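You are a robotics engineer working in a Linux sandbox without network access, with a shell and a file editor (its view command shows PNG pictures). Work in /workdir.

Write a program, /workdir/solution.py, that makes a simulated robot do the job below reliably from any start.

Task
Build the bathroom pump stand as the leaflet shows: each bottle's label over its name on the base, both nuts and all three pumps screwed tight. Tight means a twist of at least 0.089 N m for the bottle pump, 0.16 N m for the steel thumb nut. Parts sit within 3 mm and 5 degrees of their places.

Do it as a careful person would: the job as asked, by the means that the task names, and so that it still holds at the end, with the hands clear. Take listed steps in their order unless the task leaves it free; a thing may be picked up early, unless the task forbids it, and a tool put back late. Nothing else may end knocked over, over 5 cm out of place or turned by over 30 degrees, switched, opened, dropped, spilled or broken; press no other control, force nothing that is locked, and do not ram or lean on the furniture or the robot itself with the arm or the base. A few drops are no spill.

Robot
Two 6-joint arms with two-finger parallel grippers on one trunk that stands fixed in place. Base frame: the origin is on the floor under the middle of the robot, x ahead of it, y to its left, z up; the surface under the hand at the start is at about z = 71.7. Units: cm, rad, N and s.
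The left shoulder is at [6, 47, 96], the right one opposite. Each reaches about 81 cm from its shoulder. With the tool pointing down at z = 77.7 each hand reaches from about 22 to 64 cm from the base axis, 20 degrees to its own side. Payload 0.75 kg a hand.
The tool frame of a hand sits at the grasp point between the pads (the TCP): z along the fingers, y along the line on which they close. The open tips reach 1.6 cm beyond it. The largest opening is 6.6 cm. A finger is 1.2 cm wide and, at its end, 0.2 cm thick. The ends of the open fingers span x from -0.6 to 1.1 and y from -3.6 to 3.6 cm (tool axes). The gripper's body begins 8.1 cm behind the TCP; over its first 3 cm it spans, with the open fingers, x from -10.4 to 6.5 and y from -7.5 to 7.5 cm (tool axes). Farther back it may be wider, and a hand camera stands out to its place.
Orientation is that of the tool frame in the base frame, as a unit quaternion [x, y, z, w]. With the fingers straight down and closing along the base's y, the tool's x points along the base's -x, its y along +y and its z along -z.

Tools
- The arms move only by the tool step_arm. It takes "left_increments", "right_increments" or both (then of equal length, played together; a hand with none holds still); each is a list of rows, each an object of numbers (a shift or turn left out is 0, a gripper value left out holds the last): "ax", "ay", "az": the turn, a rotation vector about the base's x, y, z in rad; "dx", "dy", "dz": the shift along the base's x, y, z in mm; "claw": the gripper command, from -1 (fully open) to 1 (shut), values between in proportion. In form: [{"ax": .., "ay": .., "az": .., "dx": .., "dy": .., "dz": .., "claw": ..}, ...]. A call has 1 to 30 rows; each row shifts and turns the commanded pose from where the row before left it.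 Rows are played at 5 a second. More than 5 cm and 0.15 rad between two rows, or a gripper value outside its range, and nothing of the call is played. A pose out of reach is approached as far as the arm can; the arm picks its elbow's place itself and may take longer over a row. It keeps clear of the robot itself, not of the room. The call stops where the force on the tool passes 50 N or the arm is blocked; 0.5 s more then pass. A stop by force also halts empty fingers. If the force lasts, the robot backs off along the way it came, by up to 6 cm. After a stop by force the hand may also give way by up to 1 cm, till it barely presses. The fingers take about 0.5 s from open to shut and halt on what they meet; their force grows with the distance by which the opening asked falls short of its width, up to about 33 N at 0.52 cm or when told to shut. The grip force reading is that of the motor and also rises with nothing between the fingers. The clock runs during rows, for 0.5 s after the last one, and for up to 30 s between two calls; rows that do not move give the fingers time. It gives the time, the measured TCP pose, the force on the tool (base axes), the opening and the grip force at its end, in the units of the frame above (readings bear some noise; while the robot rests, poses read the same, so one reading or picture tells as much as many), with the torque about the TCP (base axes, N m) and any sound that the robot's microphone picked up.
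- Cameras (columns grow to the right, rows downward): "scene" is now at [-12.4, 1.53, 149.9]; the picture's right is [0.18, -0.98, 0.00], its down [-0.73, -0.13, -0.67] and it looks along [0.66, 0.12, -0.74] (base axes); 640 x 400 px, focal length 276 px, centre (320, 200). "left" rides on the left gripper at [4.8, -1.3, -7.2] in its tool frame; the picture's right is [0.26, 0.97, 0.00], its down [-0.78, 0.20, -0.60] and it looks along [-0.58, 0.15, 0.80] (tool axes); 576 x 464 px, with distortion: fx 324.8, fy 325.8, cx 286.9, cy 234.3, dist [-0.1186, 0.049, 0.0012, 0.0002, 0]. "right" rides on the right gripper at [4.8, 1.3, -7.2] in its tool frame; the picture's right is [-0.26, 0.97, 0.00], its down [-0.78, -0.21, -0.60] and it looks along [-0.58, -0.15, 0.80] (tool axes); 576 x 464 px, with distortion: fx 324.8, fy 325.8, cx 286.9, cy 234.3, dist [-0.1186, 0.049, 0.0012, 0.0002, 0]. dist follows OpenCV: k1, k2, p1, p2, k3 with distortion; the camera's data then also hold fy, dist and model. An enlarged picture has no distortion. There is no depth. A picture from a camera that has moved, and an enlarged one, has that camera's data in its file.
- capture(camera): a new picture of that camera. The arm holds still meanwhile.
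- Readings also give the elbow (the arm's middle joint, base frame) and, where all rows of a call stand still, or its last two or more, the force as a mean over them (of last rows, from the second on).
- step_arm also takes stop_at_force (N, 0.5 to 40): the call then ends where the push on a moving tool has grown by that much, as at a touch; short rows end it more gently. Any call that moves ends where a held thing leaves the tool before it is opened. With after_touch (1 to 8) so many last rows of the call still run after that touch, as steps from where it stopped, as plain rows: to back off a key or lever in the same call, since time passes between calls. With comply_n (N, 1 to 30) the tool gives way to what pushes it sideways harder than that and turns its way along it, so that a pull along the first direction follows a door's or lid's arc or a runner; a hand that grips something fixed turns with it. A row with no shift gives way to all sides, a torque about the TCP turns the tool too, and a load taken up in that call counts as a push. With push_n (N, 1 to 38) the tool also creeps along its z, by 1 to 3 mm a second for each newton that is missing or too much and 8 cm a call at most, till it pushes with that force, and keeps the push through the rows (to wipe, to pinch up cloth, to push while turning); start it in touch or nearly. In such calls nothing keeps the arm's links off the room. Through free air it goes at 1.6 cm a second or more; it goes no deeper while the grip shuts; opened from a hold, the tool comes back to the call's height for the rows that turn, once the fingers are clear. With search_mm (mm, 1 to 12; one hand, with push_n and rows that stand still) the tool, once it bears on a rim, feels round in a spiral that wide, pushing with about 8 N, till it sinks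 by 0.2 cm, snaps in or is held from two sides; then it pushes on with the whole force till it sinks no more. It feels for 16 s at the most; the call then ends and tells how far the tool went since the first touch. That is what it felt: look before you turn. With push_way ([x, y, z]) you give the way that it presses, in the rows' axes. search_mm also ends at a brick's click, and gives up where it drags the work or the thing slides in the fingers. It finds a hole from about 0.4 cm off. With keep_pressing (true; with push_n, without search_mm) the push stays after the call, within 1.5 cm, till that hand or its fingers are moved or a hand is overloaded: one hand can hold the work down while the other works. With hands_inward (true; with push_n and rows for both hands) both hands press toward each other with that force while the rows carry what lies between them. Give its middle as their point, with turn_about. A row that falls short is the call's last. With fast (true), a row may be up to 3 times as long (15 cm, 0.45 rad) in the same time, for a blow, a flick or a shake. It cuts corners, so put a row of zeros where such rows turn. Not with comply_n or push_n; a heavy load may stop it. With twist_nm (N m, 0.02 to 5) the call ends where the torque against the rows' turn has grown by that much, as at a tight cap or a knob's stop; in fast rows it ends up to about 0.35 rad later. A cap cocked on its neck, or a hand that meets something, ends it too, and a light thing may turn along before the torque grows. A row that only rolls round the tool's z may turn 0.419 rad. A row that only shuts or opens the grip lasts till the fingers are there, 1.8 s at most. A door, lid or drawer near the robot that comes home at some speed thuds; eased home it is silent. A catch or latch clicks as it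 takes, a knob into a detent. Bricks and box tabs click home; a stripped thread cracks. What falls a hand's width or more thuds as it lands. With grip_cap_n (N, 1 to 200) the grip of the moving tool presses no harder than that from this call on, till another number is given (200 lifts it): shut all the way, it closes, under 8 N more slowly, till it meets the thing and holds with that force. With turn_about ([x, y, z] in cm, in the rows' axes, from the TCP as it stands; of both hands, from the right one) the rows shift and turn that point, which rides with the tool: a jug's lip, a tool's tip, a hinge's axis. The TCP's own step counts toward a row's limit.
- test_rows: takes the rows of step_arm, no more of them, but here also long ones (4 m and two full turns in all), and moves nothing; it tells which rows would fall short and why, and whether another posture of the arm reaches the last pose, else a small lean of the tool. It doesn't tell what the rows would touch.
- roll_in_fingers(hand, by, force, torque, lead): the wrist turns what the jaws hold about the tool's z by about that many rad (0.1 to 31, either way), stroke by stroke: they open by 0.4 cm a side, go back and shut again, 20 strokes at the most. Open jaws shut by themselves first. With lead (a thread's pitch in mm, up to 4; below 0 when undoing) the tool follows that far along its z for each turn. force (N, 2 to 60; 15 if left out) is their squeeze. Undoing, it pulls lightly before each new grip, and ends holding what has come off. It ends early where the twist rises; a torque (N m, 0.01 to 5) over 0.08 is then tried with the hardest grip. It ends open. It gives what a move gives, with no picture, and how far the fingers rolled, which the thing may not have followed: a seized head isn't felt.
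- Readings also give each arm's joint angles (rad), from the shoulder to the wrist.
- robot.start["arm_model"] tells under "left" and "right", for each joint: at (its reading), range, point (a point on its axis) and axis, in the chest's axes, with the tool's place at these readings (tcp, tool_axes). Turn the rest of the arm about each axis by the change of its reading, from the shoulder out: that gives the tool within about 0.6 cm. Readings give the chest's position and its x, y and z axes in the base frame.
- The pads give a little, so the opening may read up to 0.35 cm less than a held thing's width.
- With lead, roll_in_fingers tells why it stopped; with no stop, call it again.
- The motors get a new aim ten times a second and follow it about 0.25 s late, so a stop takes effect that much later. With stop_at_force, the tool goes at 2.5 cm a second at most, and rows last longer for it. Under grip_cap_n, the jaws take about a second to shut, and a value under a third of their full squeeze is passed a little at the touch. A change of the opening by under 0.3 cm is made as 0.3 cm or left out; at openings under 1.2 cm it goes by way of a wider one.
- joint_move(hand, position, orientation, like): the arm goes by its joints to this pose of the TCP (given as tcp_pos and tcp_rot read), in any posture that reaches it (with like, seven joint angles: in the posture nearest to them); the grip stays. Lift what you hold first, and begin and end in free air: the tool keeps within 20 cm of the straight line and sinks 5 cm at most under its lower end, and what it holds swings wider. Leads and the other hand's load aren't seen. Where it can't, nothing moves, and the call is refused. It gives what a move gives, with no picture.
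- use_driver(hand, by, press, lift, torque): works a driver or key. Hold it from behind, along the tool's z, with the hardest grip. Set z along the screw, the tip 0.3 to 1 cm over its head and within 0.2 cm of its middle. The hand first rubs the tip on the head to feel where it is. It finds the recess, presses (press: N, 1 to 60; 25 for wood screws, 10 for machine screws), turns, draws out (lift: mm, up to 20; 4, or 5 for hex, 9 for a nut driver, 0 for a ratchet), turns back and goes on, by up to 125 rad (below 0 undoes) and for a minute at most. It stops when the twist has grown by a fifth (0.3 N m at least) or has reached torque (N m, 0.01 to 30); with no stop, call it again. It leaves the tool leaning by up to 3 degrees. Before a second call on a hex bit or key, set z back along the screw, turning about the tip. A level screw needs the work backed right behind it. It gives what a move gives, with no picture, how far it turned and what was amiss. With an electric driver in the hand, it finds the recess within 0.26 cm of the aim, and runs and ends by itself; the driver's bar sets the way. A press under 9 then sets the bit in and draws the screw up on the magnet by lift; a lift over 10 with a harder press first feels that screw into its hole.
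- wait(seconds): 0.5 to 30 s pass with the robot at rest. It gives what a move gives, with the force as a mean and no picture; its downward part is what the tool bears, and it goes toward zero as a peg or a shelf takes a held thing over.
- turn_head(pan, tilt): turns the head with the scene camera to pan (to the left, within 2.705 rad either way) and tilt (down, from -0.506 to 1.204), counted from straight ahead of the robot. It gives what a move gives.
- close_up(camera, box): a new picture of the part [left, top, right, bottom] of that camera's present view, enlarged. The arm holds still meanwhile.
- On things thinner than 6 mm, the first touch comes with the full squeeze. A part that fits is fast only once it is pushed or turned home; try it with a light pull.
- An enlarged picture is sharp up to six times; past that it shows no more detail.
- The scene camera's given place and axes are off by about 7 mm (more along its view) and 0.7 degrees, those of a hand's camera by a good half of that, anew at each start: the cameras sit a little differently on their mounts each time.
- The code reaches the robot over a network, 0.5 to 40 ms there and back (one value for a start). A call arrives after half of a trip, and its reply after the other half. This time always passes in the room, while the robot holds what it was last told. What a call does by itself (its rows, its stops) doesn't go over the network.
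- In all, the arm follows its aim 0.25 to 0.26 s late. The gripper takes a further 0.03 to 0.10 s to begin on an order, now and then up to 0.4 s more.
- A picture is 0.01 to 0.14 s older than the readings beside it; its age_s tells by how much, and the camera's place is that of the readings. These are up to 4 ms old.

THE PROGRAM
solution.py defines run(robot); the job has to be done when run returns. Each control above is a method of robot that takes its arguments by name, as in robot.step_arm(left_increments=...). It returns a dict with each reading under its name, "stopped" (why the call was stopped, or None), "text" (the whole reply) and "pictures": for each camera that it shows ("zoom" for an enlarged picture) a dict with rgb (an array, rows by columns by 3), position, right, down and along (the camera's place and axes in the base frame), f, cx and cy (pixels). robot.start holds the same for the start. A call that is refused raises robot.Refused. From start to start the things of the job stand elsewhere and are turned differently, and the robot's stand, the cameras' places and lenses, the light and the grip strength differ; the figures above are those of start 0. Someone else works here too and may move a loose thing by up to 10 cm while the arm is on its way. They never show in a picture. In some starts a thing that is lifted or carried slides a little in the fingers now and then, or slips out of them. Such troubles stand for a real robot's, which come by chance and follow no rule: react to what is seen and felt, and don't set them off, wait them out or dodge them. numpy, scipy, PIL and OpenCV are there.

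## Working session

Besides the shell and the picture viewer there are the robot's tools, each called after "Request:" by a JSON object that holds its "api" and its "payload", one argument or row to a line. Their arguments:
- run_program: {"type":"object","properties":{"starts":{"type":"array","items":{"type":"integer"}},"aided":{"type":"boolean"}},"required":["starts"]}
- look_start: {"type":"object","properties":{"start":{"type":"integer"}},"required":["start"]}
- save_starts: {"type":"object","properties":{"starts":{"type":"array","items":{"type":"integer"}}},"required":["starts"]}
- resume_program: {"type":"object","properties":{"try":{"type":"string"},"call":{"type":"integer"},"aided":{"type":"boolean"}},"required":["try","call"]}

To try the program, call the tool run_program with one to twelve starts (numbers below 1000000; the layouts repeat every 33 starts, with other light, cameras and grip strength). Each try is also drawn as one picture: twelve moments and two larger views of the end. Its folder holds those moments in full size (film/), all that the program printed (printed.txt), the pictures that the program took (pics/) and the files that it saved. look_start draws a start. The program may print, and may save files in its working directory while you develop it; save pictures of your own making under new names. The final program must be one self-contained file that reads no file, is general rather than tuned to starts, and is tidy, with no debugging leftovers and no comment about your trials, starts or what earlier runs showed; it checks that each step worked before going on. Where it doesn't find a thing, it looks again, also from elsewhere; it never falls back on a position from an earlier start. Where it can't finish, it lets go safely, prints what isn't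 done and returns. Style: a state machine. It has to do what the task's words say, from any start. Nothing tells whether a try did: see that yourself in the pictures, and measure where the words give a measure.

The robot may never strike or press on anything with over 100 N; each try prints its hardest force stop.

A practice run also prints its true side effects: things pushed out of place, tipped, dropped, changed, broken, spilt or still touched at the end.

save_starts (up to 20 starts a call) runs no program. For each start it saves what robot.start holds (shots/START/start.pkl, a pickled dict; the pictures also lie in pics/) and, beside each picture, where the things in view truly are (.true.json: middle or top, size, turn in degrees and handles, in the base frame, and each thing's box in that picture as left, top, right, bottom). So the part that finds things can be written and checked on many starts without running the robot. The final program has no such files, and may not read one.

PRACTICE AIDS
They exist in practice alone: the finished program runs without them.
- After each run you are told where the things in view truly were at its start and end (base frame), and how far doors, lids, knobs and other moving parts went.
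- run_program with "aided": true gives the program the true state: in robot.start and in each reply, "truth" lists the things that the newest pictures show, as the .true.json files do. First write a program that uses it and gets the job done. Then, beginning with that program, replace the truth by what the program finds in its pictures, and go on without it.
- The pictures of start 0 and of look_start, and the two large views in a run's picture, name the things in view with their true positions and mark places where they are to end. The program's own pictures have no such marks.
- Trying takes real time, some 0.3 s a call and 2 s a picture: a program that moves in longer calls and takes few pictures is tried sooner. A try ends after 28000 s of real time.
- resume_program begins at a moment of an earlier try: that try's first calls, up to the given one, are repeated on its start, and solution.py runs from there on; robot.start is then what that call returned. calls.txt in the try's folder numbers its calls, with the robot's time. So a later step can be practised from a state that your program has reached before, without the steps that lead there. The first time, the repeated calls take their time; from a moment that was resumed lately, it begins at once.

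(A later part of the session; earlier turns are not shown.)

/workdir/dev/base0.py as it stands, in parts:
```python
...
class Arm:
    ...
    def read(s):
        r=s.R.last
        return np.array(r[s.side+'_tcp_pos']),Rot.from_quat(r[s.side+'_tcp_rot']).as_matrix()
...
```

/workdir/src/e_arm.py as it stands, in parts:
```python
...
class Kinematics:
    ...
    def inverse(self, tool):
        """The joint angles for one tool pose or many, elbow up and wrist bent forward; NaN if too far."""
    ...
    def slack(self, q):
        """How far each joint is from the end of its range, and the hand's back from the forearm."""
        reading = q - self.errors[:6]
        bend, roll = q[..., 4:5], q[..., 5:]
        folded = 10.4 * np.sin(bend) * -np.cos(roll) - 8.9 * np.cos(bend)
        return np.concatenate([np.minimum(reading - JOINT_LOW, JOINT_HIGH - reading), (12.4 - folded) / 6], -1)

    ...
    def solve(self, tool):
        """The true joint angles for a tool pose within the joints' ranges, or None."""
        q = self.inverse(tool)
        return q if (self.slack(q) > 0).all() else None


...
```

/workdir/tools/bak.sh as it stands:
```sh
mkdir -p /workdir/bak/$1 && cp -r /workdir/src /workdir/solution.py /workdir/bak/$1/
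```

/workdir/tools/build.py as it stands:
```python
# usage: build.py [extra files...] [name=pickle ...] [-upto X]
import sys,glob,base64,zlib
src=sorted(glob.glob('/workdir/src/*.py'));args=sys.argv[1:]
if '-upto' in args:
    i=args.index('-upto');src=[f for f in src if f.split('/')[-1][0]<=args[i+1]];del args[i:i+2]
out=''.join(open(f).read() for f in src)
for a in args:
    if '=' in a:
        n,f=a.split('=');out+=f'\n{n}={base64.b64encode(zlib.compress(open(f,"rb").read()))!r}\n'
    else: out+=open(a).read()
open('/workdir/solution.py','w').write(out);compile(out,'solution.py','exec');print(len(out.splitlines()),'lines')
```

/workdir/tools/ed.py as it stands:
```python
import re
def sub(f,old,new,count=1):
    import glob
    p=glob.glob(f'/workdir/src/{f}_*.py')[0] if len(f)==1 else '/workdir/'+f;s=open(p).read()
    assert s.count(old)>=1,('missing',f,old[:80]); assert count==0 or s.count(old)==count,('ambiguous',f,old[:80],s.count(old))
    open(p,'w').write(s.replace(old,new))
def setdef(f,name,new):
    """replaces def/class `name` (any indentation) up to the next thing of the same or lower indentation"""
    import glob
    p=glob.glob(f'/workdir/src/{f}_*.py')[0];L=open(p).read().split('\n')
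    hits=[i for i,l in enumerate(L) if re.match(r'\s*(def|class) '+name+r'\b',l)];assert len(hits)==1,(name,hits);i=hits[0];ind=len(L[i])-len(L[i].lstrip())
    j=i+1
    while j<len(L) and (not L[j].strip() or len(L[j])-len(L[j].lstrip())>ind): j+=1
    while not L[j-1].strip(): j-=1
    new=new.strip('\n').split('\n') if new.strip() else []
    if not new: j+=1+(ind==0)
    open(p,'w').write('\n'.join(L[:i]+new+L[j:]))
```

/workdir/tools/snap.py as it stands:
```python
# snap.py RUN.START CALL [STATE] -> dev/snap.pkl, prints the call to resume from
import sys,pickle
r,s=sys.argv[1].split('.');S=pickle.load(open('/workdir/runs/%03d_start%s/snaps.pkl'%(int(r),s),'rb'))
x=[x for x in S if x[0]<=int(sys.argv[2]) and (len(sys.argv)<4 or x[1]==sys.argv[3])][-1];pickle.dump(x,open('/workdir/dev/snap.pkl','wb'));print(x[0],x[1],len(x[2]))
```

```bash
cd /workdir && cat src/f_world.py
```

```text
# ---------------------------------------------------------------------------------------------
# What is known about the things on the table
# ---------------------------------------------------------------------------------------------

ZONE = ((19, -64), (82, 70))
SEAT, NUT_SEAT, NUT_TRAVEL, PUMP_SEAT, PUMP_TRAVEL = 0.8, POST_TOP + PLATE_THICKNESS, 0.62, 12.85, 0.8
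FINISHED_STAND = Solid.around([box_corners((-12.8, -3.35, 0), (12.8, 3.35, POCKET_FLOOR)),
                               box_corners((-12.8, -2.6, 0), (12.8, 2.6, 14)),
                               box_corners((-7.8, -3, 14), (7.8, 1.5, PUMP_SEAT + PUMP_TOP))], 1.0)
UPRIGHT, LOOSE = (0.6, 0.6, 0.2, 0.01, 0.01, 0.1), (0.6, 0.6, 0.6, 0.15, 0.15, 0.15)


def pump_lying(height, lean=0.0):
    return shift(z=height) @ turn_y(PI / 2 + lean) @ shift(z=-0.8) @ turn_z(PI)


def nut_on_rim(lean=0.0):
    return shift(z=NUT_RADIUS + 0.4 * lean) @ turn_y(PI / 2 + lean) @ shift(z=-0.9)


def is_perched(slot):
    """Tells whether a pump at this pose on the base hangs on the rim of its bottle's neck."""
    return slot[2, 2] > 0.95 and slot[2, 3] + 3 * norm(slot[:2, 2]) > PUMP_SEAT + PUMP_TRAVEL + 0.6


class Kind:
    """A sort of thing: how it looks and how it may rest on the table.

    rests holds groups of resting poses, the likeliest first, in which its patterns are sought. A fit
    counts from the given quality on, and the thing is looked at from the given distance.
    """

    def __init__(self, name, shape, quality, distance, *rests, sketch=None, patterns=None):
        self.name, self.shape, self.sketch, self.patterns = name, shape, sketch or shape, patterns or [shape]
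        self.quality, self.distance, self.rests = quality, distance, rests

    def spread(self, where):
        """How far a pose found by the search may be off."""
        tilted = self.name != "holder" and abs(where[2, 2]) < 0.998
        return LOOSE if self.name == "pump" or tilted else UPRIGHT


EYE, NUT_FLIPPED = np.eye(4), shift(z=NUT_TOP) @ turn_x(PI)
NUT_FALLEN = [NUT_FLIPPED] + turned(nut_on_rim(), 2 * PI, 0.22) + turned(shift(z=0.56) @ turn_y(0.84), 2 * PI, 0.3)
KINDS = {kind.name: kind for kind in (
    Kind("leaflet", LEAFLET, 0.68, 45, turned(turn_z(-2.7), 2.3, 0.025)),
    Kind("holder", HOLDER, 0.62, 40,
         turned(EYE, PI, 0.06) + turned(shift(z=11.25) @ turn_y(PI / 2) @ shift(z=-5.35), 2 * PI, 0.1),
         turned(shift(z=4.47) @ turn_x(1.76), 2 * PI, 0.06) + turned(shift(z=10.7) @ turn_x(PI), PI, 0.06)),
    Kind("base", BASE, 0.6, 36, turned(EYE, PI, 0.045)),
    Kind("plate", PLATE, 0.7, 34, turned(shift(z=REST_HEIGHT), PI, 0.045), turned(EYE, PI, 0.045),
         [rest for tilt in (turn_y(0.07), turn_x(0.35)) for rest in turned(shift(z=0.85) @ tilt, 2 * PI, 0.05)]),
    Kind("bottle", BOTTLE, 0.62, 28, turned(EYE, PI / 2, 0.17),
         [rest for height, lean in ((2.3, 0), (3.8, 0.3), (3.8, -0.2))
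          for rest in turned(shift(z=height) @ turn_y(PI / 2 + lean) @ shift(z=-6), 2 * PI, 0.09)],
         patterns=[bottle_shape(creases=True)]),
    Kind("nut", NUT, 0.74, 21, [EYE], [shift(z=0.6)], NUT_FALLEN),
    Kind("pump", PUMP, 0.58, 27, [rest for height in (1.42, 2.05) for rest in turned(pump_lying(height), 2 * PI, 0.05)],
         [rest for height, lean in ((2.8, 0), (1.5, 0.15), (1.9, -0.15), (2.9, 0.17), (2.6, -0.2))
          for rest in turned(pump_lying(height, lean), 2 * PI, 0.06)],
         sketch=pump_shape(sketch=True), patterns=[pump_shape(sketch=True, tube_tone=tone) for tone in (1, -1)]))}

# How a part may sit, from its slot, if it has got stuck on its way in.
ASKEW = {"bottle": [shift(z=rise) @ turn @ turn_x(lean) @ turn.T for turn in turned(EYE, 2 * PI, PI / 8)
                    for rise, lean in ((0.1, 0.06), (0.2, 0.11), (1.5, 0.1), (1.3, 0.2))] + [shift(z=1.6)],
         "plate": [shift(z=rise) @ turn_y(lean) for rise, lean in ((1.7, 0), (2.2, 0), (0.9, 0.075), (0.9, -0.075))]}


class Thing:
    """A thing on the table. Its pose is None while it is lost; slot is its pose on the base."""

    def __init__(self, kind, name=None):
        self.kind, self.name = KINDS[kind], name or kind
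        self.last_pose, self.unexplored, self.warmth, self.moves, self.twisted = None, 1.0, 0.0, 0, 0.0
        self.lose()

    def lose(self):
        self.pose, self.solid = None, None
        self.doubt()

    def doubt(self):
        """Keeps no more of what is known about the thing than roughly where it is."""
        self.slot, self.examined, self.tight = None, False, False
        self.front_known = self.kind.name != "bottle"

    def set_pose(self, where):
        self.pose, self.last_pose, self.solid = where, where, self.kind.shape.solid.at(where)

    @property
    def shape(self):
        return LABELLED_BOTTLE if self.kind.name == "bottle" and self.front_known else self.kind.shape

    @property
    def done(self):
        return self.slot is not None and (self.tight or self.kind.name in ("bottle", "plate"))


class World:
    def __init__(self, shoulder_height):
        self.table, self.deck, self.rest = 72.0, DECK.at(shift(z=shoulder_height)), None
        self.leaflet, self.holder, self.base, self.plate = (Thing(n) for n in ("leaflet", "holder", "base", "plate"))
        self.bottles = [Thing("bottle", name + " bottle") for name in ("body wash", "conditioner", "shampoo")]
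        self.nuts, self.pumps = [Thing("nut") for _ in range(2)], [Thing("pump") for _ in range(3)]
        self.steps = [self.bottles, [self.plate], self.nuts, self.pumps]
        self.parts = sum(self.steps, [])
        self.things = [self.leaflet, self.holder, self.base] + self.parts
        self.pockets, self.holder_home = [POCKET_PITCH, 0, -POCKET_PITCH], None
        xs, ys = (np.arange(low + 2, high, 2.0) for low, high in zip(*ZONE))
        self.grid, self.grid_shape = np.array(list(itertools.product(xs, ys, [0.0]))), (len(xs), len(ys))
        self.unseen, self.bare = np.ones(len(self.grid)), np.zeros(len(self.grid), bool)

    def shrunk(self, marks):
        """Marks on the grid as a table, without those at the rim of a marked area."""
        return cv2.erode(marks.reshape(self.grid_shape).astype(np.uint8), np.ones((3, 3)))

    def solids(self, *left_out):
        left_out += tuple(self.riders()) if self.holder in left_out else ()
        things = [t.solid for t in self.things if t.solid and t not in left_out]
        return things + [self.deck] + ([self.rest] if self.rest else [])

    @property
    def mounted(self):
        return [t for t in self.parts if t.slot is not None]

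    @property
    def loose(self):
        return [t for t in self.parts if t.slot is None and t.solid]

    @property
    def holder_away(self):
        if self.holder_home is None or self.holder.pose is None:
            return self.holder_home is not None
        return norm(difference(self.holder.pose, self.holder_home) * (1, 1, 1, 10, 10, 10)) > 2.5

    def riders(self):
        """The small parts that lie in the holder and go where it goes."""
        small = [t for t in self.nuts + self.pumps if t.solid and self.holder.solid]
        return [t for t in small
                if (np.abs(put(inv(self.holder.pose) @ t.pose, (0, 0, 0.8)) - 5 * UP) < (10.5, 4.6, 4.2)).all()]

    def body(self, thing):
        """The solid that moves with a thing, in its own frame."""
        if thing is not self.holder:
            return thing.kind.shape.solid
        pieces = [put(inv(thing.pose) @ t.pose, piece) for t in self.riders() for piece in t.kind.shape.pieces]
        return Solid.around(HOLDER.pieces + pieces, HOLDER.step)

    def move(self, thing, where):
        """Moves a thing together with what is on it."""
        for rider in self.riders() if thing is self.holder else []:
            rider.set_pose(where @ inv(thing.pose) @ rider.pose)
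        for part in self.mounted if thing is self.base else []:
            part.set_pose(where @ part.slot)
        thing.set_pose(where)

    def mount(self, thing, slot):
        thing.slot, thing.examined = slot, True
        thing.set_pose(self.base.pose @ slot)

    @contextlib.contextmanager
    def supposing(self, moved=(), gone=(), finished=False):
        """Within this, some things are moved or gone, and the stand may be as good as finished."""
        saved = [dict(vars(t)) for t in self.things]
        for thing, where in moved:
            self.move(thing, where)
        for thing in gone:
            thing.solid = None
        if finished:
            self.base.solid = FINISHED_STAND.at(self.base.pose)
        try:
            yield
        finally:
            for thing, state in zip(self.things, saved):
                vars(thing).update(state)

    def stand(self):
        """The shape of the base with the bottles and the plate that are on it, and those things."""
        members = [t for t in self.mounted if t.kind.name in ("bottle", "plate")]
        return Shape.joined([(BASE, EYE)] + [(t.kind.shape, t.slot) for t in members]), members + [self.base]

    def slots(self, thing):
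        """The poses, in the base's frame, in which this thing may be let go, with a cost for each."""
        if thing is self.holder:
            return [inv(self.base.pose) @ (thing.pose if self.holder_home is None else self.holder_home)], [0]
        if thing in self.bottles:
            return [shift(self.pockets[self.bottles.index(thing)], 0, SEAT)], [0]
        if thing is self.plate:
            return [shift(z=POST_TOP) @ turn_z(yaw) for yaw in (0, PI)], [0, 0]
        if thing in self.nuts:
            places, z = (-POST_X, POST_X), NUT_SEAT + NUT_TRAVEL
        else:
            places, z = self.pockets, PUMP_SEAT + PUMP_TRAVEL
        taken = [t.slot[0, 3] for t in self.mounted if t.kind is thing.kind and t is not thing]
        slots = [shift(x, 0, z) @ turn for x in places if all(abs(x - other) > 1 for other in taken)
                 for turn in turned(EYE, 2 * PI, PI / 12)]
        return slots, [0.08 * abs(slot[0, 3]) + 0.3 * (slot[0, 0] < 0.99) for slot in slots]

    def slot_at(self, thing, where):
        """The slot in which a thing seen at this pose sits, or None."""
        local, lean = inv(self.base.last_pose) @ where, 0.05 if thing in self.bottles else 0.09
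        off = 0.5 if thing in self.pumps else 0.35
        for slot in self.slots(thing)[0]:
            if thing in self.pumps and is_perched(local) and norm(local[:2, 3] - slot[:2, 3]) < 1:
                return local
            if thing in self.nuts + self.pumps:
                height = np.clip(local[2, 3], NUT_SEAT if thing in self.nuts else PUMP_SEAT, slot[2, 3])
                slot = shift(slot[0, 3], 0, height) @ turn_z(heading(local[:3, 0]))
            if (np.abs(difference(local, slot)) < (off, off, off, lean, lean, 0.08)).all():
                return slot
        return None

    def on_stand(self, where):
        """Tells whether a thing at this pose stands in the base or sits on it."""
        x, y, z = put(inv(self.base.last_pose), where[:3, 3])
        return abs(x) < POST_X + 1 and abs(y) < 1 and z > 0.3 and where[2, 2] > 0.95

    def spots(self, thing, origin, cramped):
        """The free poses in which a thing that lay at origin may be put down, with a cost for each.

        cramped also allows those close to other things.
        """
        def same_side_up(lying, step):
            return max((lying @ turn for turn in turned(EYE, 2 * PI, step)), key=lambda m: m[2, :3] @ origin[2, :3])

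        if thing is self.plate and self.rest:
            moves = list(itertools.product((-3, 0, 3), (-1.7, 0, 1.7), (-0.2, 0, 0.2)))
            poses = [self.rest.where @ shift(x, y, REST_HEIGHT) @ turn_z(yaw) for x, y, yaw in moves]
            return poses, 0.2 * norm(moves, axis=1)
        rests = [same_side_up(pump_lying(COLLAR_RADIUS) @ shift(z=2), PI / 12) if thing in self.pumps else EYE]
        if thing in self.bottles and origin[2, 2] < 0.7:
            rests.append(same_side_up(shift(z=BOTTLE_HALF) @ turn_y(PI / 2) @ shift(z=-7), PI / 2))
        if thing in self.nuts and origin[2, 2] < -0.5:
            rests += [nut_on_rim(0.17) @ turn for turn in turned(EYE, 2 * PI, PI / 6)]
        if thing is self.holder:
            rests = [pose((0, 0, origin[2, 3] - HOLDER.solid.at(origin).low[2]), origin[:3, :3])]
        turns = [turn for rest in rests for turn in turned(rest, 2 * PI, PI / 2 if thing in self.nuts else PI / 6)]
        body, others = self.body(thing), self.solids(thing)
        outlines = [body.at(turn).points[::len(body.points) // 50] for turn in turns]
        bare = self.bare | (thing.solid.distance(self.grid + UP * (self.table + 0.3)) < 2.5)
        bare = bare.reshape(self.grid_shape) if cramped else self.shrunk(bare)
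        poses, costs, berth = [], [], 38 if thing is self.holder else 0
        places = set(itertools.product(range(25, 62, 4), range(-60, 58, 4)))
        if thing in self.nuts:
            places |= set(itertools.product(range(25, 52, 2), range(-14, 15, 2)))
        if cramped:
            places |= {place for place in itertools.product(range(25, 62, 2), range(-60, 58, 2))
                       if norm(place - origin[:2, 3]) < 20}
        for x, y in sorted(places):
            for turn, outline in zip(turns, outlines):
                points = outline + (x, y, self.table)
                cells = np.round((points - self.grid[0])[:, :2] / 2).astype(int)
                if (cells >= 0).all() and (cells < bare.shape).all() and bare[tuple(cells.T)].all():
                    low, high = points.min(0) - 6, points.max(0) + 6
                    near = [other for other in others if (high > other.low).all() and (low < other.high).all()]
                    gap = min([6] + [other.distance(points).min() for other in near])
                    if cramped and gap > 1:
                        gap = min([6] + [body.at(shift(x, y, self.table) @ turn).gap(other, 6) for other in near])
                    if gap > (1 if cramped else 2):
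                        poses.append(shift(x, y, self.table) @ turn)
                        costs.append(0.3 * (6 - gap) + 0.02 * abs(norm((x, y) - self.base.pose[:2, 3]) - berth))
        return poses, costs
```

```bash
cd /workdir && grep -n "\.solve(" src/*.py | grep -v linalg && cat > /tmp/e.py <<'E'
exec(open('/workdir/tools/ed.py').read())
sub('e','''        """The true joint angles for a tool pose within the joints' ranges, or None."""
        q = self.inverse(tool)
        return q if (self.slack(q) > 0).all() else None''','''        """The true joint angles for a tool pose, or None if they lie beyond the joints' very ends."""
        q = self.inverse(tool)
        return q if (self.slack(q) > -0.04).all() else None''')
E
python3 /tmp/e.py && python3 tools/snap.py 56.393 894 GRASP && python3 tools/build.py SNAP=dev/snap.pkl dev/trace.py
```

```text
src/g_plan.py:298:        vias = [arm.solve(shift(z=z) @ arm.forward(q)) for q in ends for z in (4, 10)]
src/i_job.py:223:        self.driver.travel(arm, arm.solve(pose(way[-1]) @ world.base.pose @ grasp.tool))
src/i_job.py:245:        self.driver.travel(arm, arm.solve(pose(empty_way[-1]) @ thing.pose @ grasp.tool))
src/i_job.py:288:            q = arm.solve(pose(way[-1]) @ where @ grasp.tool)
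src/i_job.py:416:        self.driver.travel(arm, arm.solve(pose(way[-1]) @ thing.pose @ grasp.tool))
src/i_job.py:543:        self.driver.travel(arm, arm.solve(pose(way[-1]) @ tool))
894 GRASP 100725
3222 lines
```

Request:
{"api": "resume_program", "payload": {
  "try": "056_start393",
  "call": 894,
  "aided": true
}}

```text
start 393: the program ran to its end; ended at 1143 s after 174 calls; force stops 0; side effects: none; picture: runs/057_start393/film.png
truly, at the start (base frame, cm): pump stand base middle [38.7, -5.1, 79.2], turned -83.0 degrees; square shampoo bottle middle [45.9, 20.4, 79.0], turned -69.0 degrees; square conditioner bottle middle [46.1, 32.9, 79.0], turned -103.0 degrees; square body wash bottle middle [30.9, 11.9, 79.0], turned 28.0 degrees; collar plate middle [49.3, -0.3, 74.1], turned -100.0 degrees; bottle pump middle [33.3, -30.8, 73.5], turned 157.0 degrees; bottle pump middle [54.2, -30.2, 73.5], turned 92.0 degrees; bottle pump middle [39.2, -46.0, 73.8], turned 10.0 degrees; steel thumb nut middle [29.6, -5.6, 73.0], turned -154.0 degrees; wooden pump holder middle [49.2, -37.4, 77.7], turned -91.0 degrees; wooden plate rest middle [49.3, -0.3, 73.1], turned -100.0 degrees
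truly, at the end (base frame, cm): pump stand base middle [38.8, -5.0, 79.2], turned -83.0 degrees; square shampoo bottle middle [38.0, 1.1, 79.8], turned -84.0 degrees; square conditioner bottle middle [38.8, -5.0, 79.8], turned -84.0 degrees; square body wash bottle middle [39.6, -11.2, 79.8], turned -84.0 degrees; collar plate middle [38.7, -5.1, 84.6], turned -82.0 degrees; bottle pump middle [38.1, -5.1, 82.5], turned -82.0 degrees; bottle pump middle [37.3, 1.0, 82.5], turned -83.0 degrees; bottle pump middle [38.9, -11.3, 82.5], turned -84.0 degrees; steel thumb nut middle [37.3, 6.4, 85.5], turned 101.0 degrees; steel thumb nut middle [40.3, -16.4, 85.5], turned 0.0 degrees
calls 1068 clock 1143 cpu 12 mishaps 1 PRINT The pump stand is built.
```

```bash
cd /workdir && sh tools/bak.sh r >/dev/null; python3 tools/build.py dev/trace.py && awk 'length>120' src/*.py | wc -l; df -h /workdir | tail -1; du -sh runs
```

```text
3220 lines
0
/dev/vda        252G   13G   69G  16% /
11G	runs
```

Request:
{"api": "run_program", "payload": {
  "starts": [409,410,411,413,414,417,418,421,423,425,426,427],
  "aided": true
}}

```text
start 409: the program ran to its end; ended at 1308 s after 1194 calls; force stops 1, the hardest at 78 N; side effects: none; picture: runs/058_start409/film.png
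truly, at the start (base frame, cm): pump stand base middle [32.4, 4.0, 79.3], turned -92.0 degrees; square shampoo bottle middle [45.7, 33.0, 79.1], turned -156.0 degrees; square conditioner bottle middle [30.7, 37.5, 79.1], turned -158.0 degrees; square body wash bottle middle [32.7, 29.9, 79.1], turned 113.0 degrees; collar plate middle [44.3, 4.0, 74.2], turned -80.0 degrees; bottle pump middle [50.2, -17.5, 74.7], turned 5.0 degrees; bottle pump middle [39.9, -18.3, 73.9], turned -94.0 degrees; bottle pump middle [42.5, -32.9, 74.7], turned 168.0 degrees; steel thumb nut middle [22.6, 1.4, 73.1], turned 151.0 degrees; steel thumb nut middle [30.8, -14.7, 73.1], turned 55.0 degrees; wooden pump holder middle [45.6, -21.7, 77.8], turned -80.0 degrees; wooden plate rest middle [44.3, 4.0, 73.2], turned -80.0 degrees; pump stand leaflet middle [65.3, 2.0, 85.7], turned -74.0 degrees
truly, at the end (base frame, cm): pump stand base middle [33.6, 4.2, 79.3], turned -97.0 degrees; square shampoo bottle middle [34.4, 10.4, 79.9], turned -98.0 degrees; square conditioner bottle middle [33.6, 4.2, 79.9], turned -98.0 degrees; square body wash bottle middle [32.8, -1.9, 79.9], turned -98.0 degrees; collar plate middle [33.6, 4.1, 84.7], turned -97.0 degrees; bottle pump middle [33.7, 10.4, 82.6], turned -95.0 degrees; bottle pump middle [32.1, -1.9, 82.6], turned -98.0 degrees; bottle pump middle [32.9, 4.3, 82.6], turned -96.0 degrees; steel thumb nut middle [35.1, 15.6, 85.6], turned 51.0 degrees; steel thumb nut middle [32.2, -7.2, 85.6], turned -56.0 degrees; wooden pump holder middle [45.6, -21.8, 77.8], turned -80.0 degrees; wooden plate rest middle [44.3, 4.0, 73.2], turned -80.0 degrees; pump stand leaflet middle [65.3, 2.0, 85.7], turned -74.0 degrees
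Traceback (most recent call last):
  File "solution.py", line 3214, in run
    job = _JOB[0] = Job(rec); job.run()
                              ~~~~~~~^^
  File "solution.py", line 2565, in run
    state = getattr(self, state.name.lower())()
  File "solution.py", line 3198, in new
    try: return old(job)
                ~~~^^^^^
  File "solution.py", line 2718, in examine
    world.mount(thing, slot)
    ~~~~~~~~~~~^^^^^^^^^^^^^
  File "solution.py", line 1279, in mount
    thing.set_pose(self.base.pose @ slot)
                   ~~~~~~~~~~~~~~~^~~~~~
ValueError: matmul: Input operand 0 does not have enough dimensions (has 0, gufunc core with signature (n?,k),(k,m?)->(n?,m?) requires 1)

calls 1194 clock 1308 cpu 164 mishaps 3 !! CRASH Traceback (most recent call last):
  File "solution.py", line 3214, in run
    job = _JOB[0] = Job(rec); job.run()
                              ~~~~~~~^^
  File "solution.py", line 2565, in run
    state = getattr(self, state.name.lower())()
  File "solution.py", line 3198, in

start 410: the program ran to its end; ended at 1323 s after 1217 calls; force stops 0; side effects: none; picture: runs/058_start410/film.png
truly, at the start (base frame, cm): pump stand base middle [30.0, 10.4, 79.6], turned 95.0 degrees; square shampoo bottle middle [24.4, 29.8, 79.4], turned -6.0 degrees; square conditioner bottle middle [40.9, 48.0, 79.4], turned 86.0 degrees; square body wash bottle middle [42.7, 25.3, 79.4], turned -119.0 degrees; collar plate middle [43.3, 5.2, 74.5], turned -68.0 degrees; bottle pump middle [39.7, -25.1, 73.9], turned -143.0 degrees; bottle pump middle [35.4, -12.2, 74.5], turned -25.0 degrees; bottle pump middle [42.0, -18.0, 75.0], turned -175.0 degrees; steel thumb nut middle [36.7, -18.0, 73.4], turned 152.0 degrees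; steel thumb nut middle [35.7, -6.5, 73.4], turned -22.0 degrees; wooden pump holder middle [44.5, -23.1, 78.1], turned -97.0 degrees; wooden plate rest middle [43.3, 5.2, 73.5], turned -68.0 degrees; pump stand leaflet middle [69.4, 7.2, 85.9], turned -87.0 degrees
truly, at the end (base frame, cm): pump stand base middle [28.8, 11.5, 79.6], turned 96.0 degrees; square shampoo bottle middle [29.4, 5.3, 80.2], turned 95.0 degrees; square conditioner bottle middle [28.8, 11.5, 80.2], turned 96.0 degrees; square body wash bottle middle [28.2, 17.7, 80.2], turned 95.0 degrees; collar plate middle [28.9, 11.5, 85.0], turned -84.0 degrees; bottle pump middle [29.5, 11.6, 82.9], turned 98.0 degrees; bottle pump middle [28.8, 17.8, 82.9], turned 100.0 degrees; bottle pump middle [30.1, 5.2, 82.9], turned 82.0 degrees; steel thumb nut middle [27.6, 22.9, 85.9], turned -138.0 degrees; steel thumb nut middle [30.0, 0.1, 85.9], turned 65.0 degrees
calls 1217 clock 1322 cpu 179 mishaps 1 PRINT The pump stand is built.

start 411: the program ran to its end; ended at 1213 s after 1137 calls; force stops 0; side effects: none; picture: runs/058_start411/film.png
truly, at the start (base frame, cm): pump stand base middle [25.4, 18.8, 78.1], turned 128.0 degrees; square shampoo bottle middle [34.6, 64.2, 77.9], turned -173.0 degrees; square conditioner bottle middle [43.1, 50.3, 77.9], turned -26.0 degrees; square body wash bottle middle [41.6, 37.3, 75.2], turned 28.0 degrees; collar plate middle [41.5, 29.5, 73.0], turned -62.0 degrees; bottle pump middle [45.0, -13.3, 73.5], turned 169.0 degrees; bottle pump middle [41.8, -27.1, 72.6], turned 113.0 degrees; bottle pump middle [55.3, -24.9, 72.6], turned -45.0 degrees; steel thumb nut middle [46.8, 11.3, 71.9], turned 114.0 degrees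; steel thumb nut middle [58.7, 12.5, 71.9], turned -106.0 degrees; wooden plate rest middle [41.5, 29.6, 72.0], turned -62.0 degrees; pump stand leaflet middle [62.2, 33.1, 84.4], turned -59.0 degrees; wooden pump holder middle [49.0, -12.1, 76.6], turned -78.0 degrees
truly, at the end (base frame, cm): pump stand base middle [29.6, 14.4, 78.1], turned 124.0 degrees; square shampoo bottle middle [33.1, 9.3, 78.7], turned 123.0 degrees; square conditioner bottle middle [29.6, 14.5, 78.7], turned 123.0 degrees; square body wash bottle middle [26.1, 19.6, 78.7], turned 123.0 degrees; collar plate middle [29.6, 14.3, 83.5], turned -56.0 degrees; bottle pump middle [30.2, 14.8, 81.4], turned 123.0 degrees; bottle pump middle [26.7, 20.0, 81.4], turned 124.0 degrees; bottle pump middle [33.6, 9.7, 81.4], turned 125.0 degrees; steel thumb nut middle [36.0, 4.9, 84.4], turned -129.0 degrees; steel thumb nut middle [23.2, 24.0, 84.4], turned 12.0 degrees
calls 1137 clock 1213 cpu 157 mishaps 0 PRINT The pump stand is built.

start 413: the program ran to its end; ended at 1355 s after 1253 calls; force stops 0; side effects: none; picture: runs/058_start413/film.png
truly, at the start (base frame, cm): pump stand base middle [41.1, 8.7, 78.1], turned -79.0 degrees; square shampoo bottle middle [48.8, 28.4, 77.9], turned 119.0 degrees; square conditioner bottle middle [34.2, 33.6, 77.9], turned 29.0 degrees; square body wash bottle middle [48.3, 41.5, 77.9], turned 167.0 degrees; collar plate middle [54.4, 11.2, 73.0], turned -79.0 degrees; bottle pump middle [38.7, -12.7, 72.7], turned 1.0 degrees; bottle pump middle [58.4, -26.3, 73.5], turned -98.0 degrees; bottle pump middle [47.8, 3.7, 72.7], turned 163.0 degrees; steel thumb nut middle [27.9, 5.4, 71.9], turned -24.0 degrees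; steel thumb nut middle [70.2, -29.8, 71.9], turned -113.0 degrees; wooden pump holder middle [51.5, -24.7, 76.6], turned -74.0 degrees; wooden plate rest middle [54.4, 11.2, 72.0], turned -79.0 degrees; pump stand leaflet middle [69.2, 18.0, 84.5], turned -80.0 degrees
truly, at the end (base frame, cm): pump stand base middle [40.5, 8.6, 78.1], turned -81.0 degrees; square shampoo bottle middle [39.6, 14.7, 78.7], turned -82.0 degrees; square conditioner bottle middle [40.5, 8.6, 78.7], turned -82.0 degrees; square body wash bottle middle [41.5, 2.5, 78.7], turned -83.0 degrees; collar plate middle [40.6, 8.5, 83.5], turned 99.0 degrees; bottle pump middle [39.8, 8.7, 81.4], turned -97.0 degrees; bottle pump middle [38.9, 14.6, 81.4], turned -81.0 degrees; bottle pump middle [40.8, 2.4, 81.4], turned -81.0 degrees; steel thumb nut middle [38.7, 20.0, 84.4], turned -126.0 degrees; steel thumb nut middle [42.3, -2.8, 84.4], turned 144.0 degrees
calls 1253 clock 1355 cpu 149 mishaps 0 PRINT The pump stand is built.

start 414: the program ran to its end; ended at 1285 s after 1205 calls; force stops 0; side effects: none; picture: runs/058_start414/film.png
truly, at the start (base frame, cm): pump stand base middle [36.6, -9.3, 78.2], turned -101.0 degrees; square shampoo bottle middle [25.9, 15.5, 78.0], turned -89.0 degrees; square conditioner bottle middle [52.9, 43.3, 78.0], turned 126.0 degrees; square body wash bottle middle [51.9, 26.5, 78.0], turned 104.0 degrees; collar plate middle [49.8, 7.2, 73.1], turned -96.0 degrees; bottle pump middle [62.3, -18.4, 73.6], turned -40.0 degrees; bottle pump middle [48.0, -41.2, 72.8], turned -151.0 degrees; bottle pump middle [69.3, -21.0, 72.4], turned 33.0 degrees; steel thumb nut middle [37.2, -37.5, 72.0], turned -149.0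 degrees; wooden pump holder middle [60.4, -28.5, 76.7], turned -74.0 degrees; wooden plate rest middle [49.8, 7.2, 72.1], turned -96.0 degrees; pump stand leaflet middle [71.6, 8.0, 84.6], turned -74.0 degrees
truly, at the end (base frame, cm): pump stand base middle [36.3, -9.0, 78.2], turned -113.0 degrees; square shampoo bottle middle [38.7, -3.2, 78.8], turned -114.0 degrees; square conditioner bottle middle [36.3, -9.0, 78.8], turned -114.0 degrees; square body wash bottle middle [33.9, -14.7, 78.8], turned -114.0 degrees; collar plate middle [36.3, -9.1, 83.6], turned -113.0 degrees; bottle pump middle [38.1, -3.0, 81.5], turned -112.0 degrees; bottle pump middle [35.7, -8.7, 81.5], turned -112.0 degrees; bottle pump middle [33.3, -14.4, 81.5], turned -114.0 degrees; steel thumb nut middle [40.7, 1.6, 84.5], turned -139.0 degrees; steel thumb nut middle [31.9, -19.6, 84.5], turned 90.0 degrees
calls 1205 clock 1284 cpu 128 mishaps 1 PRINT The pump stand is built.

start 417: the program ran to its end; ended at 1390 s after 1266 calls; force stops 0; side effects: none; picture: runs/058_start417/film.png
truly, at the start (base frame, cm): pump stand base middle [40.9, 5.5, 78.3], turned 99.0 degrees; square shampoo bottle middle [31.6, 4.6, 78.1], turned -97.0 degrees; square conditioner bottle middle [36.2, 26.3, 78.1], turned -107.0 degrees; square body wash bottle middle [45.0, 34.9, 78.1], turned 56.0 degrees; collar plate middle [50.2, 8.8, 73.2], turned -76.0 degrees; bottle pump middle [66.5, -36.6, 72.8], turned 111.0 degrees; bottle pump middle [46.0, -23.7, 73.1], turned 156.0 degrees; bottle pump middle [40.8, -33.1, 72.7], turned -98.0 degrees; steel thumb nut middle [44.4, -33.0, 72.1], turned -74.0 degrees; steel thumb nut middle [46.1, -24.6, 72.1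], turned 18.0 degrees; wooden plate rest middle [50.2, 8.8, 72.2], turned -76.0 degrees; wooden pump holder middle [60.0, -22.4, 76.8], turned -87.0 degrees
truly, at the end (base frame, cm): pump stand base middle [41.0, 5.7, 78.3], turned 99.0 degrees; square shampoo bottle middle [41.9, -0.4, 78.9], turned 98.0 degrees; square conditioner bottle middle [41.0, 5.7, 78.9], turned 98.0 degrees; square body wash bottle middle [40.0, 11.8, 78.9], turned 98.0 degrees; collar plate middle [41.1, 5.6, 83.7], turned -81.0 degrees; bottle pump middle [40.7, 11.9, 81.6], turned 100.0 degrees; bottle pump middle [41.7, 5.6, 81.6], turned 85.0 degrees; bottle pump middle [42.6, -0.3, 81.6], turned 98.0 degrees; steel thumb nut middle [39.2, 17.0, 84.6], turned -149.0 degrees; steel thumb nut middle [42.8, -5.7, 84.6], turned 109.0 degrees
calls 1266 clock 1389 cpu 186 mishaps 3 PRINT The pump stand is built.

start 418: the program ran to its end; ended at 1289 s after 1248 calls; force stops 0; side effects: none; picture: runs/058_start418/film.png
truly, at the start (base frame, cm): pump stand base middle [34.1, 3.4, 79.0], turned 85.0 degrees; square shampoo bottle middle [44.1, 38.4, 78.8], turned 13.0 degrees; square conditioner bottle middle [25.5, 20.3, 78.8], turned -109.0 degrees; square body wash bottle middle [33.6, 40.7, 78.8], turned 44.0 degrees; collar plate middle [51.7, -2.0, 73.9], turned -75.0 degrees; bottle pump middle [57.7, -18.4, 73.4], turned -64.0 degrees; bottle pump middle [51.5, -29.7, 73.6], turned 27.0 degrees; bottle pump middle [53.5, -43.6, 73.4], turned -59.0 degrees; steel thumb nut middle [45.1, -14.0, 72.8], turned 147.0 degrees; steel thumb nut middle [37.0, -36.3, 72.8], turned 171.0 degrees; wooden plate rest middle [51.7, -2.0, 72.9],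 turned -75.0 degrees; wooden pump holder middle [59.1, -31.9, 83.3], turned 105.0 degrees; pump stand leaflet middle [68.4, 19.0, 85.4], turned -64.0 degrees
truly, at the end (base frame, cm): pump stand base middle [33.8, 4.1, 79.0], turned 84.0 degrees; square shampoo bottle middle [33.2, -2.1, 79.6], turned 82.0 degrees; square conditioner bottle middle [33.8, 4.0, 79.6], turned 83.0 degrees; square body wash bottle middle [34.5, 10.2, 79.6], turned 82.0 degrees; collar plate middle [33.9, 4.0, 84.4], turned -96.0 degrees; bottle pump middle [34.5, 4.0, 82.3], turned 84.0 degrees; bottle pump middle [33.8, -2.3, 82.3], turned 71.0 degrees; bottle pump middle [35.2, 10.2, 82.3], turned 85.0 degrees; steel thumb nut middle [32.6, -7.4, 85.3], turned -135.0 degrees; steel thumb nut middle [35.1, 15.5, 85.3], turned -127.0 degrees
calls 1248 clock 1289 cpu 115 mishaps 1 PRINT The pump stand is built.

start 421: the program ran to its end; ended at 1253 s after 1165 calls; force stops 0; side effects: none; picture: runs/058_start421/film.png
truly, at the start (base frame, cm): pump stand base middle [37.8, 7.1, 78.0], turned -134.0 degrees; square shampoo bottle middle [59.0, 44.1, 77.8], turned 131.0 degrees; square conditioner bottle middle [51.2, 33.1, 77.8], turned -170.0 degrees; square body wash bottle middle [40.6, 35.9, 77.8], turned -2.0 degrees; collar plate middle [56.9, 8.8, 72.9], turned -89.0 degrees; bottle pump middle [51.4, -7.9, 72.6], turned -92.0 degrees; bottle pump middle [58.4, -40.9, 72.6], turned -20.0 degrees; bottle pump middle [65.3, -29.8, 72.4], turned -21.0 degrees; steel thumb nut middle [33.2, -31.7, 71.8], turned 163.0 degrees; steel thumb nut middle [42.3, -41.3, 71.8], turned -52.0 degrees; wooden pump holder middle [54.3, -25.6, 76.5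], turned -91.0 degrees; wooden plate rest middle [56.9, 8.8, 71.9], turned -89.0 degrees
truly, at the end (base frame, cm): pump stand base middle [36.2, 4.1, 78.0], turned -143.0 degrees; square shampoo bottle middle [41.1, 7.9, 78.6], turned -144.0 degrees; square conditioner bottle middle [36.2, 4.1, 78.6], turned -144.0 degrees; square body wash bottle middle [31.2, 0.4, 78.6], turned -144.0 degrees; collar plate middle [36.1, 4.1, 83.4], turned 37.0 degrees; bottle pump middle [30.8, 1.0, 81.3], turned -143.0 degrees; bottle pump middle [35.7, 4.7, 81.3], turned -143.0 degrees; bottle pump middle [40.7, 8.4, 81.3], turned -141.0 degrees; steel thumb nut middle [27.0, -2.8, 84.3], turned -5.0 degrees; steel thumb nut middle [45.3, 11.1, 84.3], turned -113.0 degrees
calls 1165 clock 1252 cpu 134 mishaps 1 PRINT The pump stand is built.

start 423: the program ran to its end; ended at 1408 s after 1288 calls; force stops 0; side effects: none; picture: runs/058_start423/film.png
truly, at the start (base frame, cm): pump stand base middle [44.9, 6.8, 79.2], turned 126.0 degrees; square shampoo bottle middle [59.1, 30.8, 79.0], turned -23.0 degrees; square conditioner bottle middle [48.4, 45.0, 79.0], turned -94.0 degrees; square body wash bottle middle [31.4, 31.8, 79.0], turned 24.0 degrees; collar plate middle [61.2, 8.4, 74.1], turned -95.0 degrees; bottle pump middle [42.4, -24.8, 73.5], turned -51.0 degrees; bottle pump middle [62.7, -40.0, 74.6], turned -148.0 degrees; bottle pump middle [34.9, -35.4, 74.0], turned -152.0 degrees; steel thumb nut middle [54.1, -9.0, 73.0], turned -27.0 degrees; steel thumb nut middle [39.8, -41.2, 73.0], turned -118.0 degrees; wooden pump holder middle [56.1, -29.8, 77.7], turned -73.0 degrees; wooden plate rest middle [61.2, 8.4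, 73.1], turned -95.0 degrees; pump stand leaflet middle [78.1, 15.4, 85.5], turned -80.0 degrees
truly, at the end (base frame, cm): pump stand base middle [36.3, 2.4, 79.2], turned 103.0 degrees; square shampoo bottle middle [37.7, -3.6, 79.8], turned 101.0 degrees; square conditioner bottle middle [36.3, 2.4, 79.8], turned 102.0 degrees; square body wash bottle middle [35.0, 8.5, 79.8], turned 101.0 degrees; collar plate middle [36.2, 2.4, 84.6], turned -77.0 degrees; bottle pump middle [37.0, 2.6, 82.5], turned 103.0 degrees; bottle pump middle [35.7, 8.5, 82.5], turned 89.0 degrees; bottle pump middle [38.3, -3.5, 82.5], turned 103.0 degrees; steel thumb nut middle [38.8, -8.8, 85.5], turned 54.0 degrees; steel thumb nut middle [33.8, 13.7, 85.5], turned -42.0 degrees
calls 1288 clock 1408 cpu 173 mishaps 2 PRINT The pump stand is built.

start 425: the program ran to its end; ended at 1190 s after 1138 calls; force stops 0; side effects: none; picture: runs/058_start425/film.png
truly, at the start (base frame, cm): pump stand base middle [33.2, -4.6, 78.9], turned 82.0 degrees; square shampoo bottle middle [43.5, 25.9, 78.7], turned -145.0 degrees; square conditioner bottle middle [29.1, 26.5, 78.7], turned -26.0 degrees; square body wash bottle middle [58.6, 22.5, 78.7], turned 103.0 degrees; collar plate middle [47.3, 1.8, 73.8], turned -82.0 degrees; bottle pump middle [51.1, -48.4, 73.5], turned 107.0 degrees; bottle pump middle [56.0, -19.4, 73.5], turned -109.0 degrees; bottle pump middle [26.2, -31.8, 73.2], turned 97.0 degrees; steel thumb nut middle [30.1, -38.0, 72.7], turned 66.0 degrees; steel thumb nut middle [70.9, -32.4, 72.7], turned 174.0 degrees; wooden pump holder middle [54.8, -32.2, 77.4], turned -87.0 degrees; wooden plate rest middle [47.3,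 1.8, 72.8], turned -82.0 degrees
truly, at the end (base frame, cm): pump stand base middle [32.5, -4.7, 78.9], turned 77.0 degrees; square shampoo bottle middle [31.1, -10.7, 79.5], turned 76.0 degrees; square conditioner bottle middle [32.5, -4.6, 79.5], turned 76.0 degrees; square body wash bottle middle [33.9, 1.4, 79.5], turned 76.0 degrees; collar plate middle [32.5, -4.6, 84.3], turned -103.0 degrees; bottle pump middle [34.6, 1.2, 82.2], turned 78.0 degrees; bottle pump middle [33.2, -4.8, 82.2], turned 78.0 degrees; bottle pump middle [31.8, -10.8, 82.2], turned 79.0 degrees; steel thumb nut middle [29.9, -15.9, 85.2], turned 137.0 degrees; steel thumb nut middle [35.1, 6.5, 85.2], turned -108.0 degrees
calls 1138 clock 1189 cpu 111 mishaps 0 PRINT The pump stand is built.

start 426: the program ran to its end; ended at 1202 s after 1113 calls; force stops 0; side effects: none; picture: runs/058_start426/film.png
truly, at the start (base frame, cm): pump stand base middle [38.7, -5.1, 79.2], turned -83.0 degrees; square shampoo bottle middle [45.9, 20.4, 79.0], turned -69.0 degrees; square conditioner bottle middle [46.1, 32.9, 79.0], turned -103.0 degrees; square body wash bottle middle [30.9, 11.9, 79.0], turned 28.0 degrees; collar plate middle [49.3, -0.3, 74.1], turned -100.0 degrees; bottle pump middle [33.8, -31.1, 73.8], turned 157.0 degrees; bottle pump middle [54.1, -29.8, 73.5], turned 93.0 degrees; bottle pump middle [39.2, -46.0, 73.8], turned 10.0 degrees; steel thumb nut middle [29.6, -5.6, 73.0], turned -154.0 degrees; wooden plate rest middle [49.3, -0.3, 73.1], turned -100.0 degrees; wooden pump holder middle [49.2, -37.4, 77.7], turned -91.0 degrees; pump stand leaflet middle [71.6, 6.2, 85.5], turned -85.0 degrees
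truly, at the end (base frame, cm): pump stand base middle [38.6, -5.1, 79.2], turned -82.0 degrees; square shampoo bottle middle [37.8, 1.0, 79.8], turned -84.0 degrees; square conditioner bottle middle [38.6, -5.1, 79.8], turned -84.0 degrees; square body wash bottle middle [39.5, -11.2, 79.8], turned -84.0 degrees; collar plate middle [38.6, -5.2, 84.6], turned -82.0 degrees; bottle pump middle [37.9, -5.2, 82.5], turned -83.0 degrees; bottle pump middle [38.8, -11.3, 82.5], turned -84.0 degrees; bottle pump middle [37.1, 1.0, 82.5], turned -83.0 degrees; steel thumb nut middle [40.2, -16.5, 85.5], turned 117.0 degrees; steel thumb nut middle [37.1, 6.3, 85.5], turned -5.0 degrees
calls 1113 clock 1201 cpu 140 mishaps 1 PRINT The pump stand is built.

start 427: the program ran to its end; ended at 1204 s after 1145 calls; force stops 0; side effects: none; picture: runs/058_start427/film.png
truly, at the start (base frame, cm): pump stand base middle [43.4, -8.5, 79.5], turned -89.0 degrees; square shampoo bottle middle [49.0, 19.0, 79.3], turned 153.0 degrees; square conditioner bottle middle [47.0, 11.1, 79.3], turned 171.0 degrees; square body wash bottle middle [31.0, 8.1, 79.3], turned -172.0 degrees; collar plate middle [54.4, -10.2, 74.4], turned -91.0 degrees; bottle pump middle [36.4, -41.8, 73.8], turned -53.0 degrees; bottle pump middle [57.3, -33.3, 74.4], turned -4.0 degrees; bottle pump middle [39.9, -27.9, 74.6], turned -163.0 degrees; steel thumb nut middle [38.9, -28.1, 73.3], turned -31.0 degrees; steel thumb nut middle [55.1, -27.3, 73.3], turned 143.0 degrees; wooden pump holder middle [50.2, -42.4, 78.0], turned -94.0 degrees; wooden plate rest middle [54.4, -10.2, 73.4], turned -91.0 degrees
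truly, at the end (base frame, cm): pump stand base middle [43.2, -8.4, 79.5], turned -88.0 degrees; square shampoo bottle middle [43.0, -2.2, 80.1], turned -89.0 degrees; square conditioner bottle middle [43.2, -8.4, 80.1], turned -89.0 degrees; square body wash bottle middle [43.5, -14.6, 80.1], turned -89.0 degrees; collar plate middle [43.2, -8.4, 84.9], turned 92.0 degrees; bottle pump middle [42.3, -2.3, 82.8], turned -87.0 degrees; bottle pump middle [42.6, -8.3, 82.8], turned -104.0 degrees; bottle pump middle [42.8, -14.6, 82.8], turned -89.0 degrees; steel thumb nut middle [43.7, -19.9, 85.8], turned -127.0 degrees; steel thumb nut middle [42.8, 3.1, 85.8], turned -87.0 degrees
calls 1145 clock 1203 cpu 122 mishaps 1 PRINT The pump stand is built.
```

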